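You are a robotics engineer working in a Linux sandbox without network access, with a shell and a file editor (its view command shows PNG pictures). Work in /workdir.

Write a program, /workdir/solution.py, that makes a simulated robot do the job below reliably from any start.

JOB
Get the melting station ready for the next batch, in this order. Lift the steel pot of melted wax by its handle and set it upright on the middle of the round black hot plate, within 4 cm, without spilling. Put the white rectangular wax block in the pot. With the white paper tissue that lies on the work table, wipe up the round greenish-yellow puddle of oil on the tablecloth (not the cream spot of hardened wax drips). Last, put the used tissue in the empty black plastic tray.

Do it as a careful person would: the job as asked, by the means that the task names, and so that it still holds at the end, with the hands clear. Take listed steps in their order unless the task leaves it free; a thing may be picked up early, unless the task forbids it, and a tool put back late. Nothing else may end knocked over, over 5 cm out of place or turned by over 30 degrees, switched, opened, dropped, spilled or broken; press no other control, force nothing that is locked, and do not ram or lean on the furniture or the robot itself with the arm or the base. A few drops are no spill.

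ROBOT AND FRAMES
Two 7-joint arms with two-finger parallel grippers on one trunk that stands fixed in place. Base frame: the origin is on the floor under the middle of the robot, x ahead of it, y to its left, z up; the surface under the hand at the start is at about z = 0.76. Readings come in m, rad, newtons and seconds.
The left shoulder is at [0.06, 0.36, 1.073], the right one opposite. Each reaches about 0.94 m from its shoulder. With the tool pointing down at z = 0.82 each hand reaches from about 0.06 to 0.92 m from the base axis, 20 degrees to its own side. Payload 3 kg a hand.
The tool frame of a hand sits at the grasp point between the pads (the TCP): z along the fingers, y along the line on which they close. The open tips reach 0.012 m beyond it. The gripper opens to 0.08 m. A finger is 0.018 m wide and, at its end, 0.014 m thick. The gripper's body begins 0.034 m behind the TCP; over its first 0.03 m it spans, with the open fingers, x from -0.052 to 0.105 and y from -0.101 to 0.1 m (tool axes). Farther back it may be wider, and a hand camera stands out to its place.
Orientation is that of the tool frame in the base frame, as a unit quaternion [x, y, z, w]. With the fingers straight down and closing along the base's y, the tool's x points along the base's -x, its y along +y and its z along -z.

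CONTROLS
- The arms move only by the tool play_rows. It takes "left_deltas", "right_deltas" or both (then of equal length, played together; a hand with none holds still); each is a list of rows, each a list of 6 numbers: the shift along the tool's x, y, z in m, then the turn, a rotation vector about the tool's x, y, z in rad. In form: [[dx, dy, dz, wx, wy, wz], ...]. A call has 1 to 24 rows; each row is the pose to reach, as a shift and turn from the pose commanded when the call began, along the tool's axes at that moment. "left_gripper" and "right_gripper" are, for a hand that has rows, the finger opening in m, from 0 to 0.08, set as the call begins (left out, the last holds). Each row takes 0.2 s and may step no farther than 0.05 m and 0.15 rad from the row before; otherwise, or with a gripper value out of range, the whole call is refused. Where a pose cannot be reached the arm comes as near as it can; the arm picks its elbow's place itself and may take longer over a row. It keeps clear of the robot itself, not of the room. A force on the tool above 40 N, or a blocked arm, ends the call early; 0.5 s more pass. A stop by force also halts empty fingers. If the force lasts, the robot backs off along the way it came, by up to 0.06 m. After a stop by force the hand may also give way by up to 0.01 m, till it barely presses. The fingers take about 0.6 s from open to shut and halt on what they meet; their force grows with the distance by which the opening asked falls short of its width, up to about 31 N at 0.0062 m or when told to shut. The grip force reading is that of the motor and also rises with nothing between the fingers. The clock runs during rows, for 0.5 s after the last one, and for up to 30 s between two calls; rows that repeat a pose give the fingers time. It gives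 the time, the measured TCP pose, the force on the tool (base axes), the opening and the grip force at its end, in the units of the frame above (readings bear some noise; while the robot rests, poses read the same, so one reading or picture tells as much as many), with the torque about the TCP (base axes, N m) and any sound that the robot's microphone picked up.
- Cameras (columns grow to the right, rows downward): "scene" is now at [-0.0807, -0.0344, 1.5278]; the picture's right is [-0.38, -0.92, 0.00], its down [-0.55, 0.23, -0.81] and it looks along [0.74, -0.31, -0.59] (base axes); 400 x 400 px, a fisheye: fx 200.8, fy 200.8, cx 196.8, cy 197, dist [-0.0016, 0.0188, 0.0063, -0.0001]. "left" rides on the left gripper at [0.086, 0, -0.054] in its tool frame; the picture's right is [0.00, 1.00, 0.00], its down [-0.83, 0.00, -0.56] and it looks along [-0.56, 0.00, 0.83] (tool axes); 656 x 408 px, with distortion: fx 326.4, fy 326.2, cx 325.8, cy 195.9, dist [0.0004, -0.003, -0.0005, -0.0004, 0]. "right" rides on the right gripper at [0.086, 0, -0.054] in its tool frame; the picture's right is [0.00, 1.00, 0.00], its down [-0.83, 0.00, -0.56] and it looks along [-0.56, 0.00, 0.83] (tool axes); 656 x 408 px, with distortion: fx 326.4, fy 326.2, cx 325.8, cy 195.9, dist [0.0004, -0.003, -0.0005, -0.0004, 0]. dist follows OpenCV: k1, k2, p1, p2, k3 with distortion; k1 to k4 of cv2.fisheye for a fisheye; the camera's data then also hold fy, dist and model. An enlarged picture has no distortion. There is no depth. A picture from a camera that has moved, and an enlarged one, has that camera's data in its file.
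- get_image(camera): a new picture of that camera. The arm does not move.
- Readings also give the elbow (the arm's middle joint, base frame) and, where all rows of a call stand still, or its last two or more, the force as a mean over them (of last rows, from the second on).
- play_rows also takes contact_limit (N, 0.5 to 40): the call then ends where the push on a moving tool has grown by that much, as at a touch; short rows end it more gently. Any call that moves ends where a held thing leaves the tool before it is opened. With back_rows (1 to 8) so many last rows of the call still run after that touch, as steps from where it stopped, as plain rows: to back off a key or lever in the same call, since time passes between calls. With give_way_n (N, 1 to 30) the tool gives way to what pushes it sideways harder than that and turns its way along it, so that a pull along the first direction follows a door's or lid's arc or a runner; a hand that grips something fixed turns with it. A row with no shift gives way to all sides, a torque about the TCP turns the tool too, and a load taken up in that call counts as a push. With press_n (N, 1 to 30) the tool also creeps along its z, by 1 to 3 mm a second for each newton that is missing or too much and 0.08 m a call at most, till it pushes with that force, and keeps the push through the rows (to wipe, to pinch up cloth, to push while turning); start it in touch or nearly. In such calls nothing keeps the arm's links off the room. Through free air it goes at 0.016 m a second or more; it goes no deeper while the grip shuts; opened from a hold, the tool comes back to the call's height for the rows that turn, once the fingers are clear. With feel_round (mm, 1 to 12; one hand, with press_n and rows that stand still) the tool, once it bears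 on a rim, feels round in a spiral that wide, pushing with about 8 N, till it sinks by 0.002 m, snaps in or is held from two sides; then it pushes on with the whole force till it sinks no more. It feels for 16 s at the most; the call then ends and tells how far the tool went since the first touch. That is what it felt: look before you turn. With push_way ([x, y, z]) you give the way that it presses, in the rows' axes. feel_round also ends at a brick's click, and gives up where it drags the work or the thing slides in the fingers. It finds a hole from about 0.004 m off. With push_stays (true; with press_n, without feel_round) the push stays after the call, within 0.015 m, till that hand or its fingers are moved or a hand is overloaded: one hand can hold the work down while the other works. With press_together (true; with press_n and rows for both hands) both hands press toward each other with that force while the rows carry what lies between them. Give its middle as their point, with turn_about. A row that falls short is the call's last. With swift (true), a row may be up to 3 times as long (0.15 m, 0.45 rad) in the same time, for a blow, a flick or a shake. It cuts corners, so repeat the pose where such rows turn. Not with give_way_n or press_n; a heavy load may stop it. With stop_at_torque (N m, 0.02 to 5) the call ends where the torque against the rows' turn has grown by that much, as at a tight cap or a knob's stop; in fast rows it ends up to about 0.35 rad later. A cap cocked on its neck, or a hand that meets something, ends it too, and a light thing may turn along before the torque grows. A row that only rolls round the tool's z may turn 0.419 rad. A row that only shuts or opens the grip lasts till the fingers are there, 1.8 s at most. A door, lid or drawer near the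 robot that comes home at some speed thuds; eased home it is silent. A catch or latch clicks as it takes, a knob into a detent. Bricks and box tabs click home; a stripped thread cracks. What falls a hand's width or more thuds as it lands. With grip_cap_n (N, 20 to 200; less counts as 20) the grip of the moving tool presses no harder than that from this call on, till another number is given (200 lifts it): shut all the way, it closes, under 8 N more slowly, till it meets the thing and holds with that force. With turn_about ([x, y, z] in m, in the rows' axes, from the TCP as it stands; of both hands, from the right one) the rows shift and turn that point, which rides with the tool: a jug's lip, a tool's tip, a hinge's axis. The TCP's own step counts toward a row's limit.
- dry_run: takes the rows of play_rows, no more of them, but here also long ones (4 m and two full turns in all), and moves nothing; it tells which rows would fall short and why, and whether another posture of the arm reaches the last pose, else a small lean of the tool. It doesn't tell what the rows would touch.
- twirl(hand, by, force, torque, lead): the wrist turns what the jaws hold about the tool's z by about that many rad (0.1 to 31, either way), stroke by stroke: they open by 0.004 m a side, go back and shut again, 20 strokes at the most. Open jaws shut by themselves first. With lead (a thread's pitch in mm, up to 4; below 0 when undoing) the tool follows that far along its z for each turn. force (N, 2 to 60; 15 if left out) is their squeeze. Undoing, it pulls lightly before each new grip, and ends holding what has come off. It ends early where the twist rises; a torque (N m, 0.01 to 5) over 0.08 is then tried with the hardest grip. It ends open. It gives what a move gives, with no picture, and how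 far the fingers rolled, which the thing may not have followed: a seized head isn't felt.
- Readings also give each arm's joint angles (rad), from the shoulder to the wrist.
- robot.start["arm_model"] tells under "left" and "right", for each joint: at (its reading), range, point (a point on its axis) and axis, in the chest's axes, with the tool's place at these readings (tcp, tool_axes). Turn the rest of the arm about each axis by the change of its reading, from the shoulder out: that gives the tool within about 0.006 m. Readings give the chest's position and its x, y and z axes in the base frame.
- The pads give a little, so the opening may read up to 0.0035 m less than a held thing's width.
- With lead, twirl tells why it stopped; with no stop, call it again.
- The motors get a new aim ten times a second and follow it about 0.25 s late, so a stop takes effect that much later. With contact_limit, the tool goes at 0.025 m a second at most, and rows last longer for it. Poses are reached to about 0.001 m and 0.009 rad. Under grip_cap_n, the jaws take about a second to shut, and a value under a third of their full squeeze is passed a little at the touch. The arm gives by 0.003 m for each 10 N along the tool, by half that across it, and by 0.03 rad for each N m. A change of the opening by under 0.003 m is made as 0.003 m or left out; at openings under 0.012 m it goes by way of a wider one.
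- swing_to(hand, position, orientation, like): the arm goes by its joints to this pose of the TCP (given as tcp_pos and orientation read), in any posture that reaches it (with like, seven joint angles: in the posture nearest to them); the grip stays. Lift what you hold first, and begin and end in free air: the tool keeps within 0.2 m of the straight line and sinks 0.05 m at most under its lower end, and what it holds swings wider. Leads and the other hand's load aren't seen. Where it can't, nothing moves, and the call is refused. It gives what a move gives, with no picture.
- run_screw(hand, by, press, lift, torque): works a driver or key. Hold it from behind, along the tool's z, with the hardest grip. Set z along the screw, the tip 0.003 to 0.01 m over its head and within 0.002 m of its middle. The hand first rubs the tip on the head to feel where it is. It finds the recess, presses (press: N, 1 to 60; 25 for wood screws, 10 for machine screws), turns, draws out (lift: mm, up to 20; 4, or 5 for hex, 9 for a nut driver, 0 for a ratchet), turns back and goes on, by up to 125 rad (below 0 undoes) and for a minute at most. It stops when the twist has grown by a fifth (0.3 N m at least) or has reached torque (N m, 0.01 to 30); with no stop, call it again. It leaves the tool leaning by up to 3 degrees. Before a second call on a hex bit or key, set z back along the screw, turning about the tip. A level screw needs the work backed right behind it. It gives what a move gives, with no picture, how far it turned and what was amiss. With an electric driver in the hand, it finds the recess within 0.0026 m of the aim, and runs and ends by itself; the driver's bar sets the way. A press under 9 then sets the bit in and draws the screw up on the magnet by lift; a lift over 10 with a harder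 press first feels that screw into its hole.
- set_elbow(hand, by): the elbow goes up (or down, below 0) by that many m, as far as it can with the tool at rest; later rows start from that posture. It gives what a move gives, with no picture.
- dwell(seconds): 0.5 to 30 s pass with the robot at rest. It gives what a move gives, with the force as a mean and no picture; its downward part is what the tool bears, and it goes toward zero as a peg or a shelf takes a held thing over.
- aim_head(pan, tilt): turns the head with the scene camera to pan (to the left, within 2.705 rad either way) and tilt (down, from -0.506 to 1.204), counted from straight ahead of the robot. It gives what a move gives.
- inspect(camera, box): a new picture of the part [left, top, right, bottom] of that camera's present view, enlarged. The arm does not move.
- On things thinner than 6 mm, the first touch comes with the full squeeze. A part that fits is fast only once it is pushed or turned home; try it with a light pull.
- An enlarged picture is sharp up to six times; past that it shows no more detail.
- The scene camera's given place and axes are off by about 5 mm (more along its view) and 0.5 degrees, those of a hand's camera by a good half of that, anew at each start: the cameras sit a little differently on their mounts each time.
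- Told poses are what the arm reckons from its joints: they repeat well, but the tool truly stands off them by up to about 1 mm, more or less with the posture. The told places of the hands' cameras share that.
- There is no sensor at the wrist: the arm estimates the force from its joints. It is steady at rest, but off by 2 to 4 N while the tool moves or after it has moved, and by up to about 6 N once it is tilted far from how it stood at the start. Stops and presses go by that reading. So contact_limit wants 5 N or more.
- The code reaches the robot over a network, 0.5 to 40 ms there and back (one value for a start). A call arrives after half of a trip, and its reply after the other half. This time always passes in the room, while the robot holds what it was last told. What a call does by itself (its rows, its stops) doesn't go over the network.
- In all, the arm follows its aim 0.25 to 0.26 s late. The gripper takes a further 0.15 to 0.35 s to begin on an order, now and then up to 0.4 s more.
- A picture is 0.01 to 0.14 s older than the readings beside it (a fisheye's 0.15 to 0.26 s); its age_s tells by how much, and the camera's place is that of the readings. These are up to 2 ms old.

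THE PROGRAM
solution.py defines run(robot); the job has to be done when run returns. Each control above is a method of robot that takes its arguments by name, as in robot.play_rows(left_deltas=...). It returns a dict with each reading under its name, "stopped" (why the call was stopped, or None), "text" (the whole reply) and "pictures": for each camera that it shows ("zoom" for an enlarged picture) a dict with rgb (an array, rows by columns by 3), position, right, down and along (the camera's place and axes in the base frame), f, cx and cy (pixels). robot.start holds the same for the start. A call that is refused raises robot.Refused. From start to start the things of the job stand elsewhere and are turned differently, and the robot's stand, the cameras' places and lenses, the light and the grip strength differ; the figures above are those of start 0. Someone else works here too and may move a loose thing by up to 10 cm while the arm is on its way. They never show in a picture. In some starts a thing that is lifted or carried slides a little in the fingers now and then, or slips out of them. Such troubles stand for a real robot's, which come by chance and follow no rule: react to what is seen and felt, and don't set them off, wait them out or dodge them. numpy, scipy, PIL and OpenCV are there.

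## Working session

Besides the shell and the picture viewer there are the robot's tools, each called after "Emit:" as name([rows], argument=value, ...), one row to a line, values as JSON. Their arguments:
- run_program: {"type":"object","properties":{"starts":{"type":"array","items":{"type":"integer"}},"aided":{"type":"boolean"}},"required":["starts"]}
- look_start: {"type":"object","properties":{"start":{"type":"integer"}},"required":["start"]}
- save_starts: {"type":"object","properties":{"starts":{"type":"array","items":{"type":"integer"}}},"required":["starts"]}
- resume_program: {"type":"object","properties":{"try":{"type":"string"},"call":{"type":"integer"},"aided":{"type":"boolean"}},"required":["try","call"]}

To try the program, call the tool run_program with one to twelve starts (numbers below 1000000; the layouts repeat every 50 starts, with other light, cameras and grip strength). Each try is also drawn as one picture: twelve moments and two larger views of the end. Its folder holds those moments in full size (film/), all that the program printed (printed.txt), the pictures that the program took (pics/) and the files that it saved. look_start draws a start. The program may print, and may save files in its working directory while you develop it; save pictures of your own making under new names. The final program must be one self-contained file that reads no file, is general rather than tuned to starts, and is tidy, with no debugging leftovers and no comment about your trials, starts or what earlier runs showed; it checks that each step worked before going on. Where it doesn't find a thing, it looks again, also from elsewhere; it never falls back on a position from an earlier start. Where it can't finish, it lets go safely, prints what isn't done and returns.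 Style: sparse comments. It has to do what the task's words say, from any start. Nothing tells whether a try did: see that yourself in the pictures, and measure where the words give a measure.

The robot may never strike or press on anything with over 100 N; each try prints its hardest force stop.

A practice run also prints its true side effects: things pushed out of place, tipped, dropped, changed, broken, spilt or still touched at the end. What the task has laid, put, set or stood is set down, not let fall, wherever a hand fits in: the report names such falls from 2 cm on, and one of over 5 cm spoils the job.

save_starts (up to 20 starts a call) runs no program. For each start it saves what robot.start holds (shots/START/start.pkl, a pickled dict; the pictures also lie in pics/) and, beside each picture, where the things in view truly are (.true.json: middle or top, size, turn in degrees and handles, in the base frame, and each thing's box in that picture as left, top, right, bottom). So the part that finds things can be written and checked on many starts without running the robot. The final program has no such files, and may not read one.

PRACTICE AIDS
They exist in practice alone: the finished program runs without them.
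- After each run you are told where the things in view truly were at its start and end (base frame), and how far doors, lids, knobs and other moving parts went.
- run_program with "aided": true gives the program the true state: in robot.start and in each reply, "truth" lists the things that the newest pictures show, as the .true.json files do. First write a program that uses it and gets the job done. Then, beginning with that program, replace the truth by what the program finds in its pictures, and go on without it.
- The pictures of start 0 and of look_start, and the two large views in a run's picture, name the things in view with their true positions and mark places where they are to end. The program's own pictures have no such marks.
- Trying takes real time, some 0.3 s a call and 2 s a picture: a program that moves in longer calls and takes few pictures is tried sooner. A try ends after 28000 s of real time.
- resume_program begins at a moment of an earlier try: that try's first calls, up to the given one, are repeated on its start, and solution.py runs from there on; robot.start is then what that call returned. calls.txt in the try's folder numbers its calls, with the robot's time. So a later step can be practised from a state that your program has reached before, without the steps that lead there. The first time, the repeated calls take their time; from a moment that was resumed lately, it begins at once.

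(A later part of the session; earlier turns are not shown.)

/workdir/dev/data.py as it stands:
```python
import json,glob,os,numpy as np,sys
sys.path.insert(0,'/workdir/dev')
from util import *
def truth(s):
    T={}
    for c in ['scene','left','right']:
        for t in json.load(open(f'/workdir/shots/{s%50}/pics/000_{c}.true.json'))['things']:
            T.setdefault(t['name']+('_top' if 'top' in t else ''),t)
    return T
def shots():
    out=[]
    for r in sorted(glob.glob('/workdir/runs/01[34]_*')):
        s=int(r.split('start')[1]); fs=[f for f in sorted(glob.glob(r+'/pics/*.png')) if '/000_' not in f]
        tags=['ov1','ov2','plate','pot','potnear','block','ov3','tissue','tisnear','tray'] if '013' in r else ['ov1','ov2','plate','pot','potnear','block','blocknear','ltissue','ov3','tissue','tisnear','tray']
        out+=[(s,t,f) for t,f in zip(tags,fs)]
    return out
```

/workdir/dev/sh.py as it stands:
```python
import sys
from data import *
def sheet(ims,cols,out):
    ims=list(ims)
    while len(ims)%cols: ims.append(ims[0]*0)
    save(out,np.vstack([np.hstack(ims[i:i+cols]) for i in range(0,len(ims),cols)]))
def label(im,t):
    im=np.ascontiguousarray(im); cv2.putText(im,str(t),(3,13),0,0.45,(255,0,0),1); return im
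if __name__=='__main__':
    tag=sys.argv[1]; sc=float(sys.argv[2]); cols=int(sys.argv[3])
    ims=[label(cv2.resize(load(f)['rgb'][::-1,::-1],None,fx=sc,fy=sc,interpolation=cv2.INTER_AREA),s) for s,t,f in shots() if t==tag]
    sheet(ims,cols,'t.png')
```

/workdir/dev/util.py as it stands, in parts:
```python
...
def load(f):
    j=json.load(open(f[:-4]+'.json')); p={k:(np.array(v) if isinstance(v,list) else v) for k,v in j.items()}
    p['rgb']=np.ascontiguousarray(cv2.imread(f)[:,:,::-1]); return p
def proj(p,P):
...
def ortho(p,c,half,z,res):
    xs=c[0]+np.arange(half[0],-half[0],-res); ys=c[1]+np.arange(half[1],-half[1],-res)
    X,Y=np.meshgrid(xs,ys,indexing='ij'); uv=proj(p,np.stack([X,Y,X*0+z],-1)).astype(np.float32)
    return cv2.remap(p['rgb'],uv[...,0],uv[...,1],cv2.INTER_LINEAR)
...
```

View /workdir/dev/t.png

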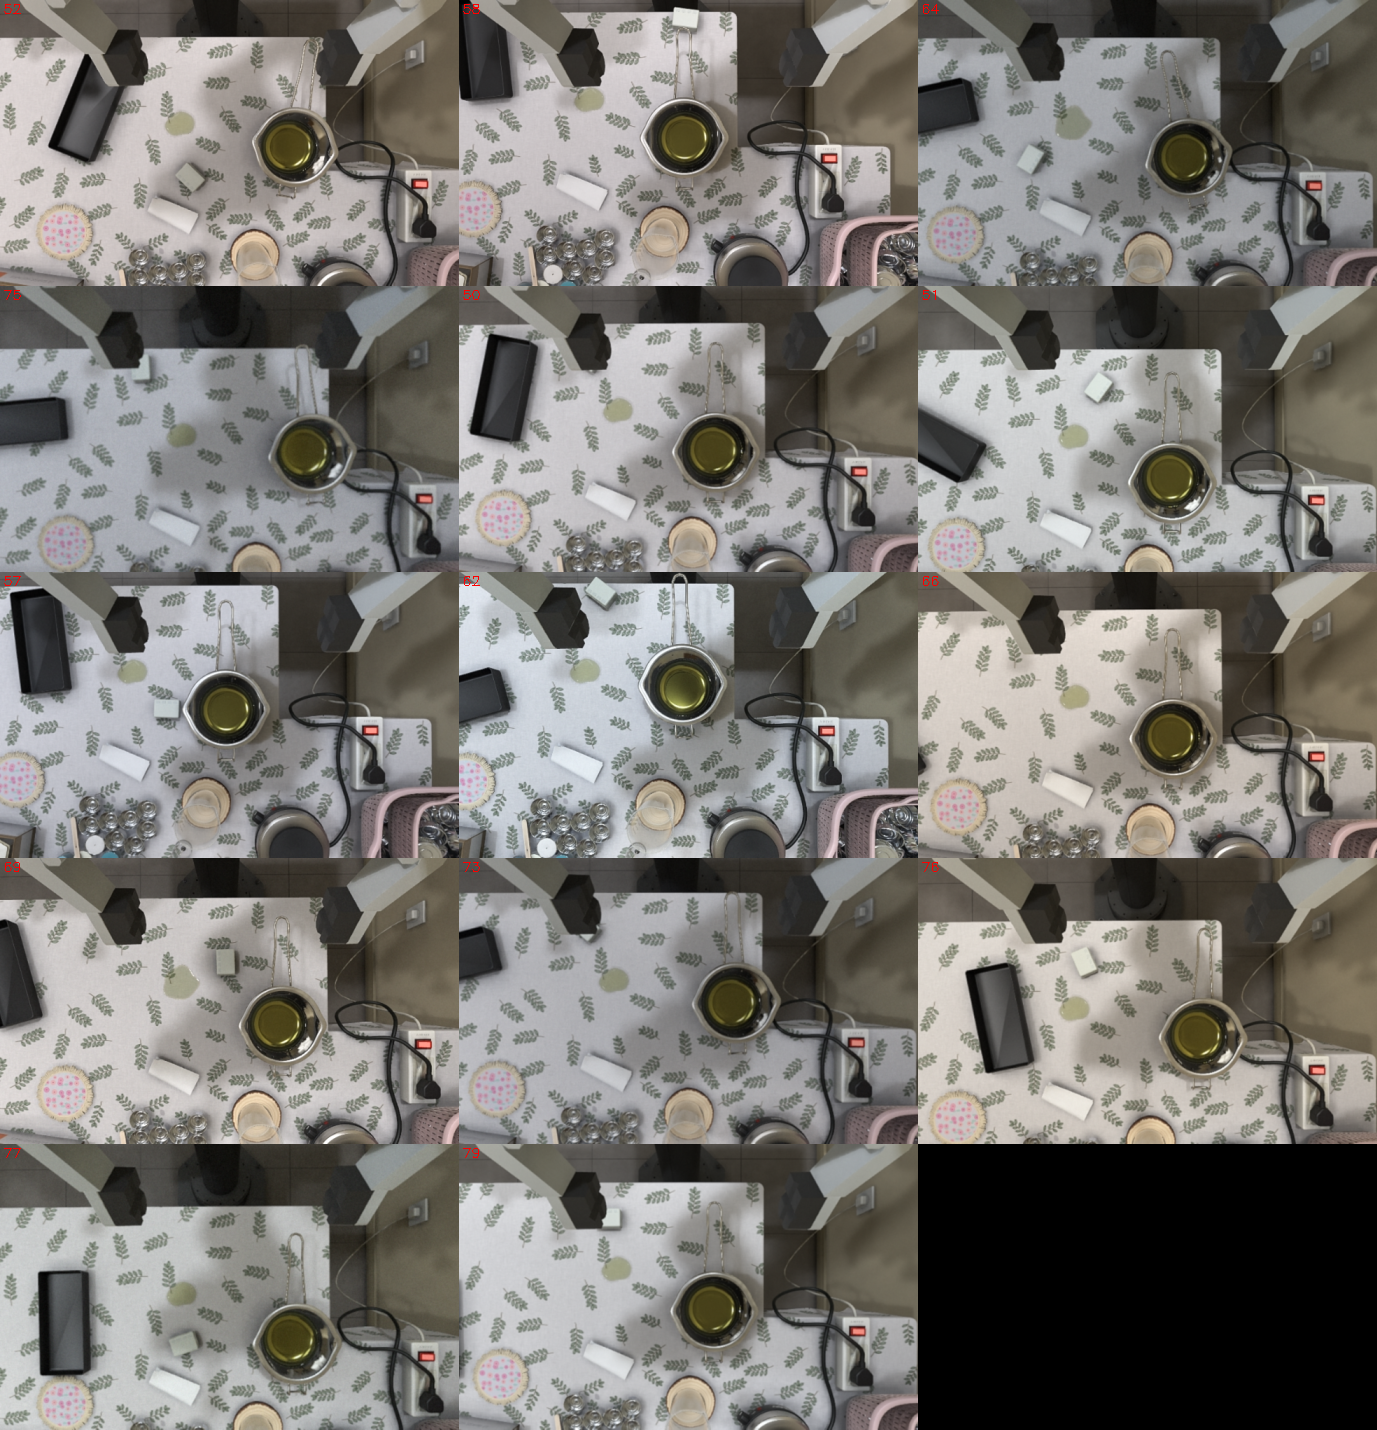

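```bash
cd /workdir; grep -h -A3 short runs/01[34]*/printed.txt | cut -c1-420 | head -30; python - <<'E'
import pickle,numpy as np
s=pickle.load(open('/workdir/shots/0/start.pkl','rb'))
print(s.keys()); print(s['arm_model']['left'])
E
cat runs/014_start62/calls.txt | cut -c1-160 | tail -22
```

```text
short tray [ 0.3914 -0.3062  0.9592] [ 0.3100467  -0.354       0.95707623] taken
['ov1', 'ov2', 'plate', 'pot', 'potnear', 'block', 'ov3', 'tissue', 'tisnear', 'tray']
dict_keys(['stopped', 'text', 'time_s', 'left_tcp_pos', 'left_orientation', 'left_contact_force', 'left_moment', 'left_width', 'left_grasp_force', 'left_joint angles', 'left_elbow', 'right_tcp_pos', 'right_orientation', 'right_contact_force', 'right_moment', 'right_width', 'right_grasp_force', 'right_joint angles', 'right_elbow', 'chest position', 'chest axes', 'head pan, tilt', 'pictures', 'arm_model'])
{'at': [0.22305, 0.03386, 0.09634, 1.94063, -0.00279, 1.16815, 0.31974], 'range': [[-2.86234, 2.86234], [-1.72788, 1.72788], [-2.86234, 2.86234], [0.10472, 3.03687], [-2.86234, 2.86234], [-0.57596, 3.12414], [-3.64774, 2.07694]], 'point': [[0.06, 0.36, 0.0], [0.06, 0.36, 0.0], [0.0704, 0.3576, 0.3158], [0.1487, 0.3317, 0.313], [0.5147, 0.2105, 0.2381], [0.5147, 0.2105, 0.2381], [0.5981, 0.1827, 0.131]], 'axis': [[0.0, 0.0, -1.0], [0.2212, 0.9752, 0.0], [-0.033, 0.0075, -0.9994], [0.314, 0.9494, -0.0033], [-0.8728, 0.29, 0.3927], [0.315, 0.9491, -0.0007], [0.0012, 0.0003, 1.0]], 'slides': [False, False, False, False, False, False, False], 'tcp': [0.598, 0.1827, 0.031], 'tool_axes': [[-1.0, 0.0007, 0.0012], [0.0007, 1.0, -0.0004], [-0.0012, -0.0003, -1.0]]}
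11 17.0 s get_image
12 18.1 s play_rows
13 18.2 s get_image
14 19.3 s play_rows
15 20.9 s play_rows
16 20.9 s get_image
17 23.5 s play_rows
18 24.6 s play_rows
19 24.6 s get_image
20 26.2 s play_rows
21 28.4 s play_rows
22 28.4 s get_image
23 31.4 s play_rows
24 32.9 s play_rows
25 32.9 s get_image
26 34.5 s play_rows
27 34.5 s get_image
28 36.5 s play_rows
29 36.5 s get_image
30 37.7 s play_rows
31 39.6 s play_rows
32 39.7 s get_image
```

```bash
cd /workdir/dev; python - <<'E'
from sh import *
S=shots()
ims=[]
for s in (50,58,75):
    for tag in ('plate','pot','potnear'):
        f=[f for a,t,f in S if a==s and t==tag][0]
        ims.append(label(cv2.resize(load(f)['rgb'][::-1,::-1],None,fx=0.75,fy=0.75,interpolation=cv2.INTER_AREA),f'{s} {tag}'))
for s,tag in ((57,'blocknear'),(69,'blocknear'),(73,'tisnear')):
    f=[f for a,t,f in S if a==s and t==tag][0]
    ims.append(label(cv2.resize(load(f)['rgb'][::-1,::-1],None,fx=0.75,fy=0.75,interpolation=cv2.INTER_AREA),f'{s} {tag}'))
sheet(ims,3,'t.png')
E
```

```text
(no output)
```

View /workdir/dev/t.png

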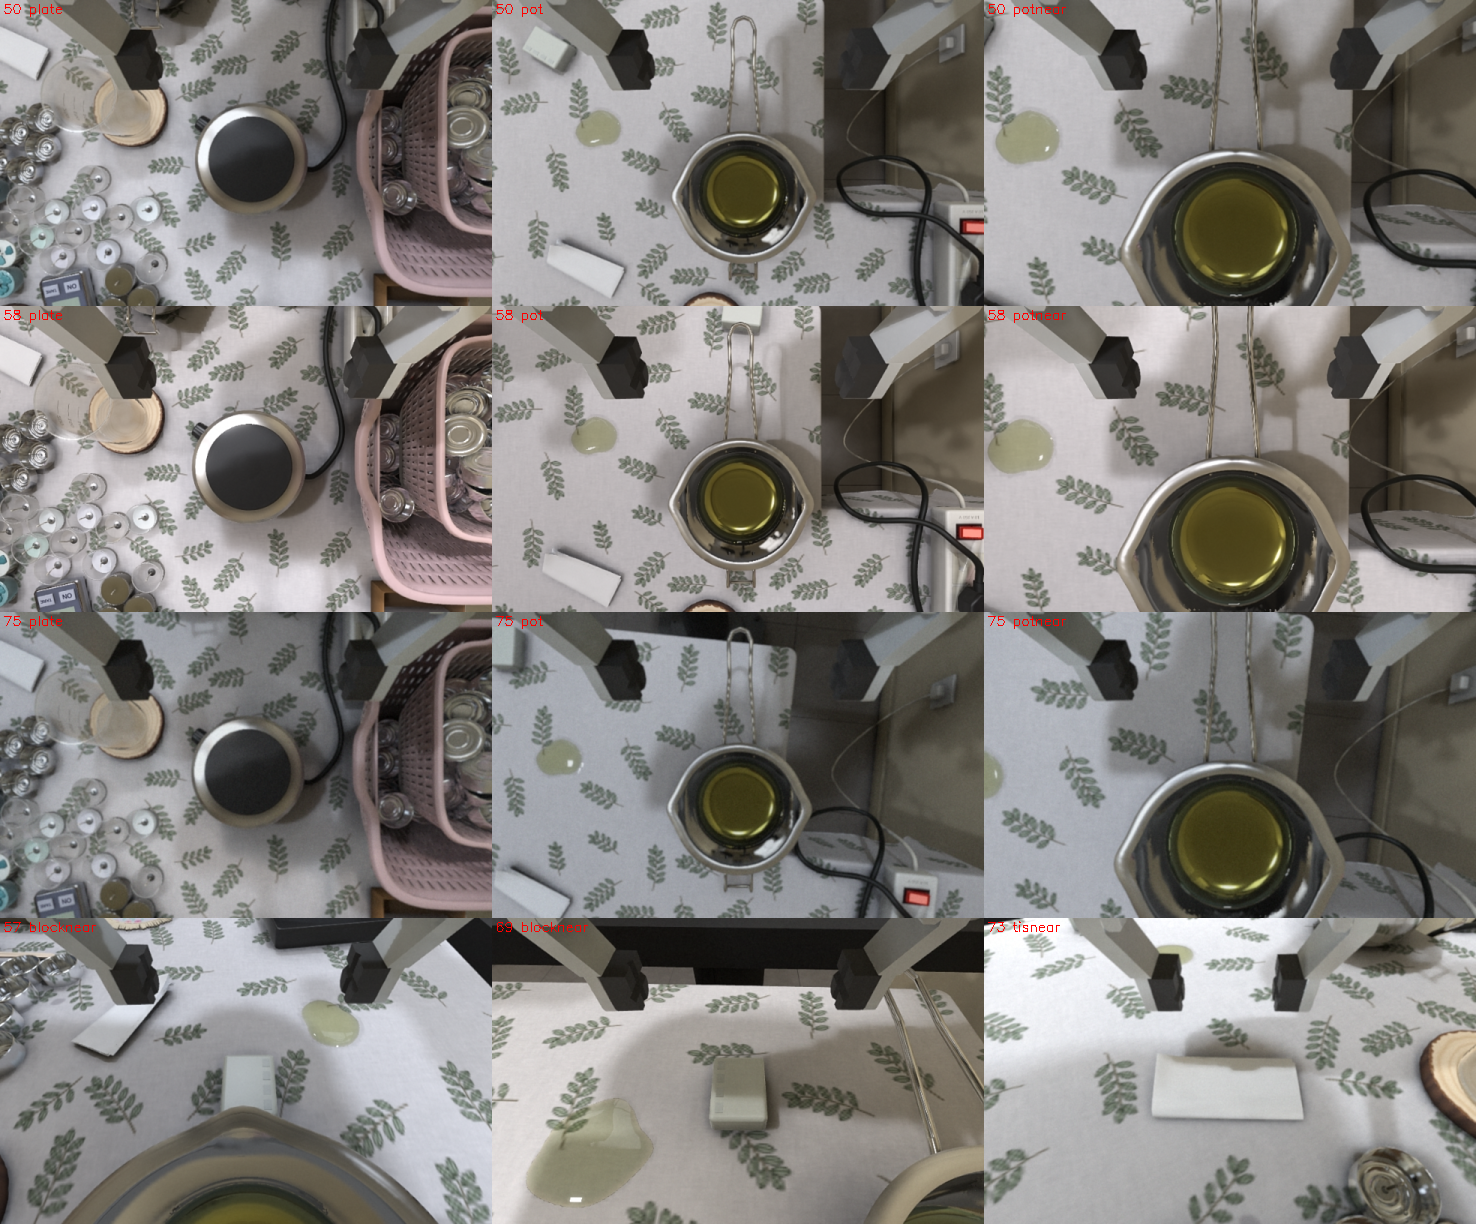

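```bash
mkdir -p /workdir/src; cd /workdir/src; cat > a_head.py <<'E'
"""Pot onto the hot plate, wax block into the pot, oil wiped up, tissue into the tray."""
from collections import namedtuple

import cv2
import numpy as np
from scipy import ndimage
from scipy.spatial.transform import Rotation

TABLE = 0.76
UP = np.array([0.0, 0.0, 1.0])
DOWN = np.diag([-1.0, 1.0, -1.0])
CAMERA = np.array([0.086, 0.0, -0.054])

Spot = namedtuple('Spot', 'xy angle score')


def unit(angle):
    return np.array([np.cos(angle), np.sin(angle)])


def at(xy, z):
    xy = np.asarray(xy, float)
    return np.concatenate([xy, np.broadcast_to(z, xy.shape[:-1])[..., None]], -1)


def turned(points, angle):
    c, s = np.cos(angle), np.sin(angle)
    x, y = points[..., 0], points[..., 1]
    return np.stack([c * x - s * y, s * x + c * y], -1)


def wrap(angle, period=2 * np.pi):
    return (angle + period / 2) % period - period / 2


def gap(a, b):
    return float(np.linalg.norm(np.asarray(a) - np.asarray(b)))


E
cat > b_view.py <<'E'
class View:
    """A hand camera's picture, with the fingers masked out."""

    def __init__(self, picture, tcp, axes, opening):
        self.rgb = np.asarray(picture['rgb'], np.float32)
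        self.eye = np.array(picture['position'], float)
        self.axes = np.array([picture[k] for k in ('right', 'down', 'along')], float)
        self.focal = np.array([picture['f'], picture.get('fy', picture['f'])])
        self.middle = np.array([picture['cx'], picture['cy']])
        self.dist = picture.get('dist', [0.0] * 5)
        self.clear = np.ones(self.rgb.shape[:2], np.uint8)
        for side in (-1, 1):
            for part in FINGER:
                corners = [(x, side * (opening / 2 + y), z) for y, z in part for x in (-0.011, 0.011)]
                outline = self.pixels(tcp + np.array(corners) @ axes.T)
                cv2.fillConvexPoly(self.clear, cv2.convexHull(outline.astype(np.int32)), 0)

    def pixels(self, points):
        local = (points - self.eye) @ self.axes.T
        ab = local[..., :2] / np.maximum(local[..., 2:], 1e-3)
        a, b = ab[..., 0], ab[..., 1]
        k1, k2, p1, p2, k3 = self.dist
        r2 = np.minimum(a * a + b * b, 2.0)
        bent = ab * (1 + r2 * (k1 + r2 * (k2 + r2 * k3)))[..., None]
        skew = np.stack([2 * p1 * a * b + p2 * (r2 + 2 * a * a), p1 * (r2 + 2 * b * b) + 2 * p2 * a * b], -1)
        return self.middle + self.focal * (bent + skew * (r2 < 2.0)[..., None])


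E
cd ../dev; python - <<'E'
from sh import *
S=shots()
from scipy.spatial.transform import Rotation as R
ims=[]
for s,tag,w in ((50,'ov3',0.08),(73,'tisnear',0.04),(62,'tray',0.04),(58,'block',0.08)):
    p=load([f for a,t,f in S if a==s and t==tag][0])
    C=np.array([[0,1,0],[-0.829,0,-0.56],[-0.56,0,0.829]])
    A=np.array([p['right'],p['down'],p['along']]).T@C
    tcp=p['position']-A@[0.086,0,-0.054]
    im=p['rgb'].copy()
    FINGER=[[(-0.002,0.014),(0.017,0.014),(0.017,-0.012),(-0.002,-0.012)],[(0.0,-0.008),(0.018,0.006),(0.07,-0.036),(0.03,-0.036)]]
    for side in (-1,1):
        for part in FINGER:
            c=np.array([(x,side*(w/2+y),z) for y,z in part for x in (-0.011,0.011)])
            o=proj(p,tcp+c@A.T); cv2.polylines(im,[cv2.convexHull(o.astype(np.int32))],True,(255,0,0))
    ims.append(im[200:])
sheet(ims,2,'t.png')
E
```

```text
(no output)
```

View /workdir/dev/t.png

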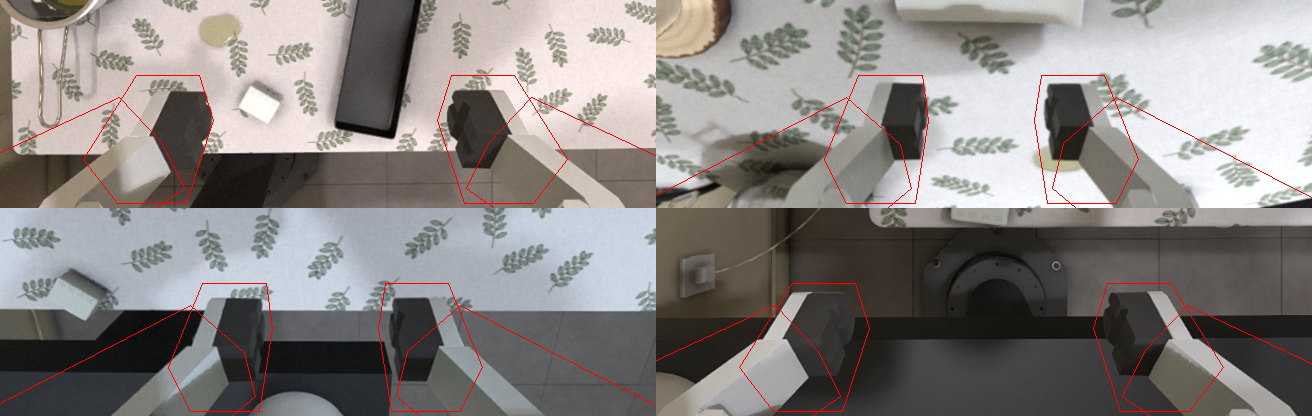

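```bash
cd /workdir/dev; python - <<'E'
from sh import *
S=shots()
def white(p):
    im=ortho(p,(0.55,-0.1),(0.2,0.25),0.76,0.004).reshape(-1,3).astype(float); im=im[im.min(1)>5]
    l=im.mean(1); return np.median(im[l>np.percentile(l,55)],0)
ims=[]
for s,tag,f in S:
    if tag not in('block','ov1','ov3','tissue'): continue
    T=truth(s); p=load(f); w=white(p)
    out=f'{s} {tag:6s} white {w.round()}'
    for n,z in (('wax block',0.778),('paper tissue',0.768)):
        if (tag=='block' and n!='wax block') or (tag=='tissue' and n=='wax block'): continue
        c=T[n]['centre']; im=ortho(p,c,(0.012,0.012),z,0.001).reshape(-1,3).astype(float); m=np.log(np.maximum(np.median(im,0),1)/w)
        out+=f' | {n[:5]} L {m.mean():+.2f} g {m[1]-(m[0]+m[2])/2:+.3f} rb {m[0]-m[2]:+.3f}'
    if tag in('block','tissue','ov1'): print(out)
    if tag=='block': ims.append(label(ortho(p,T['wax block']['centre'],(0.05,0.05),0.778,0.0005),s))
for s,tag,f in S:
    if tag=='tissue': ims.append(label(ortho(load(f),truth(s)['paper tissue']['centre'],(0.07,0.07),0.767,0.0007)[:200,:200],s))
sheet(ims,7,'t.png')
E
```

```text
52 ov1    white [208. 199. 198.] | wax b L -0.23 g +0.049 rb +0.045 | paper L +0.02 g +0.018 rb +0.004
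52 block  white [215. 206. 204.] | wax b L -0.23 g +0.045 rb +0.039
52 tissue white [174. 172. 171.] | paper L +0.00 g +0.006 rb -0.012
58 ov1    white [200. 194. 196.] | wax b L +0.15 g +0.031 rb +0.002 | paper L +0.12 g +0.009 rb -0.007
58 block  white [198. 192. 194.] | wax b L -0.22 g +0.047 rb +0.057
58 tissue white [255. 255. 254.] | paper L +0.00 g +0.000 rb +0.000
64 ov1    white [165. 167. 172.] | wax b L +0.11 g +0.033 rb +0.004 | paper L +0.13 g +0.012 rb +0.005
64 block  white [194. 196. 200.] | wax b L -0.20 g +0.042 rb +0.030
64 tissue white [183. 180. 178.] | paper L +0.01 g +0.003 rb +0.005
75 ov1    white [171. 175. 182.] | wax b L +0.04 g +0.034 rb +0.005 | paper L +0.13 g +0.003 rb +0.002
75 block  white [176. 180. 187.] | wax b L -0.20 g +0.045 rb +0.040
75 tissue white [173. 169. 168.] | paper L -0.00 g +0.003 rb +0.006
50 ov1    white [201. 198. 201.] | wax b L -1.49 g +0.039 rb +0.134 | paper L +0.12 g +0.011 rb -0.018
50 block  white [190. 188. 191.] | wax b L -0.18 g +0.042 rb +0.050
50 tissue white [183. 170. 164.] | paper L +0.01 g +0.004 rb -0.009
51 ov1    white [205. 207. 208.] | wax b L +0.08 g +0.031 rb +0.001 | paper L +0.11 g +0.004 rb -0.007
51 block  white [195. 196. 197.] | wax b L -0.21 g +0.050 rb +0.049
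51 tissue white [182. 177. 173.] | paper L +0.03 g +0.008 rb +0.004
57 ov1    white [190. 191. 199.] | wax b L +0.04 g +0.036 rb -0.009 | paper L +0.14 g +0.009 rb -0.008
57 block  white [187. 188. 195.] | wax b L -0.25 g +0.042 rb +0.028
57 tissue white [189. 179. 167.] | paper L -0.01 g +0.000 rb +0.001
62 ov1    white [202. 209. 217.] | wax b L -0.01 g +0.036 rb +0.023 | paper L +0.11 g +0.006 rb +0.012
62 block  white [198. 205. 212.] | wax b L -0.61 g +0.085 rb +0.188
62 tissue white [178. 184. 193.] | paper L -0.03 g +0.008 rb +0.003
66 ov1    white [212. 203. 195.] | wax b L -1.73 g +0.005 rb +0.083 | paper L +0.09 g +0.009 rb -0.016
66 block  white [215. 206. 198.] | wax b L -0.58 g +0.074 rb +0.175
66 tissue white [153. 147. 142.] | paper L +0.02 g +0.010 rb +0.005
69 ov1    white [206. 202. 200.] | wax b L -0.29 g +0.045 rb +0.051 | paper L +0.00 g +0.010 rb +0.020
69 block  white [214. 209. 208.] | wax b L -0.30 g +0.045 rb +0.056
69 tissue white [178. 169. 164.] | paper L -0.02 g +0.009 rb -0.004
73 ov1    white [176. 176. 181.] | wax b L -1.53 g +0.028 rb +0.106 | paper L +0.12 g +0.012 rb +0.003
73 block  white [190. 190. 195.] | wax b L -0.20 g +0.045 rb +0.039
73 tissue white [183. 183. 183.] | paper L +0.01 g +0.008 rb -0.005
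76 ov1    white [208. 201. 193.] | wax b L +0.08 g +0.029 rb -0.001 | paper L +0.14 g +0.004 rb -0.018
76 block  white [209. 201. 194.] | wax b L -0.24 g +0.054 rb +0.054
76 tissue white [179. 177. 168.] | paper L +0.02 g +0.003 rb +0.005
77 ov1    white [194. 196. 195.] | wax b L -0.22 g +0.049 rb +0.044 | paper L +0.17 g +0.005 rb -0.012
77 block  white [167. 168. 166.] | wax b L -0.14 g +0.046 rb +0.036
77 tissue white [187. 182. 175.] | paper L +0.03 g +0.010 rb -0.002
79 ov1    white [200. 200. 203.] | wax b L +0.02 g +0.037 rb -0.005 | paper L +0.11 g +0.010 rb -0.007
79 block  white [215. 216. 219.] | wax b L -0.28 g +0.047 rb +0.055
79 tissue white [179. 170. 164.] | paper L -0.01 g +0.006 rb +0.001
```

View /workdir/dev/t.png

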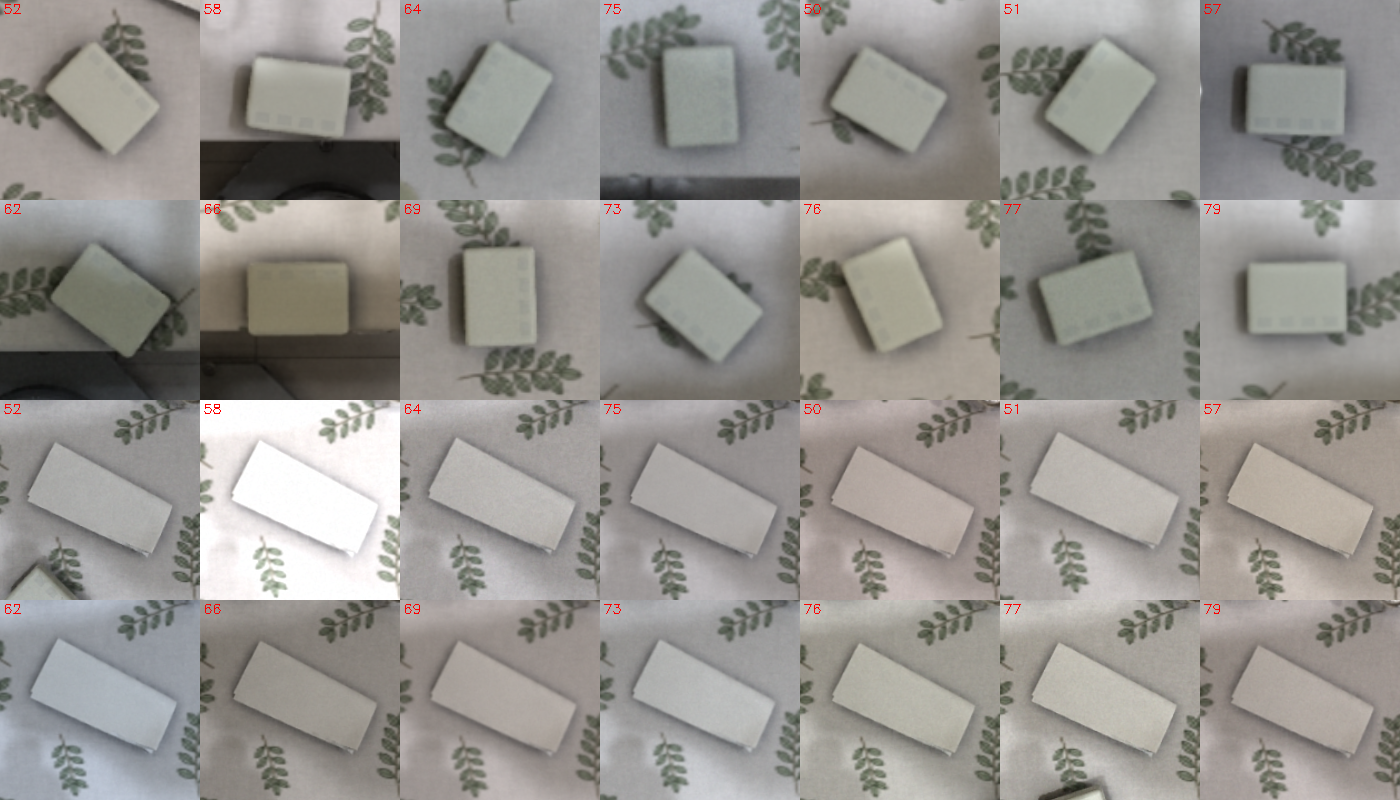

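```bash
cd /workdir/dev; python - <<'E'
from sh import *
import glob
L=[]
for f in sorted(glob.glob('/workdir/shots/*/pics/000_left.png')+glob.glob('/workdir/shots/*/pics/000_right.png')+glob.glob('/workdir/runs/01[34]*/pics/000_left.png')+glob.glob('/workdir/runs/01[34]*/pics/000_right.png')):
    p=load(f); im=ortho(p,(0.52,-0.15),(0.15,0.3),0.76,0.004).reshape(-1,3).astype(float); im=im[im.min(1)>5]
    l=im.mean(1); L.append((round(np.percentile(l,80)),round((im.max(1)>=253).mean(),2),f.split('/')[-3]+f[-9:-4]))
L.sort(); print(L[:6]); print(L[-14:]); print(len(L))
# pot geometry: averaged ortho crops in the pot's frame
S=shots(); acc={z:[] for z in (0.825,0.818,0.778)}
for s,tag,f in S:
    if tag!='pot': continue
    t=truth(s)['melting pot']; a=np.radians(t['yaw']+90); u=np.array([np.cos(a),np.sin(a)]); v=np.array([-u[1],u[0]]); c=np.array(t['centre'][:2])+0.05*u
    p=load(f)
    for z in acc:
        A,B=np.meshgrid(np.arange(0.1,-0.2,-0.0004),np.arange(0.085,-0.085,-0.0004),indexing='ij')
        P=c+A[...,None]*u+B[...,None]*v; uv=proj(p,np.dstack([P,A*0+z])).astype(np.float32)
        acc[z].append(cv2.remap(p['rgb'],uv[...,0],uv[...,1],cv2.INTER_CUBIC))
ims=[]
for z in acc:
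    im=np.mean(acc[z],0).astype(np.uint8)
    for k in np.arange(-0.2,0.1,0.02): im[int(round((0.1-k)/0.0004))%750,::5]=(255,0,0)
    for k in np.arange(-0.08,0.081,0.02): im[::5,int(round((0.085-k)/0.0004))]=(255,0,0)
    ims.append(label(im,z))
sheet(ims,3,'t.png')
E
```

```text
[(150, np.float64(0.0), '10_left'), (160, np.float64(0.0), '014_start77right'), (165, np.float64(0.0), '013_start75_left'), (165, np.float64(0.0), '014_start77_left'), (165, np.float64(0.0), '16_left'), (166, np.float64(0.0), '013_start64_left')]
[(215, np.float64(0.0), '3right'), (217, np.float64(0.0), '014_start79right'), (217, np.float64(0.0), '1_left'), (218, np.float64(0.0), '20right'), (219, np.float64(0.0), '2_left'), (220, np.float64(0.02), '6right'), (221, np.float64(0.01), '26_left'), (222, np.float64(0.0), '24right'), (222, np.float64(0.0), '25_left'), (222, np.float64(0.0), '5right'), (225, np.float64(0.03), '28_left'), (228, np.float64(0.01), '13right'), (234, np.float64(0.01), '22right'), (255, np.float64(0.54), '013_start58right')]
88
```

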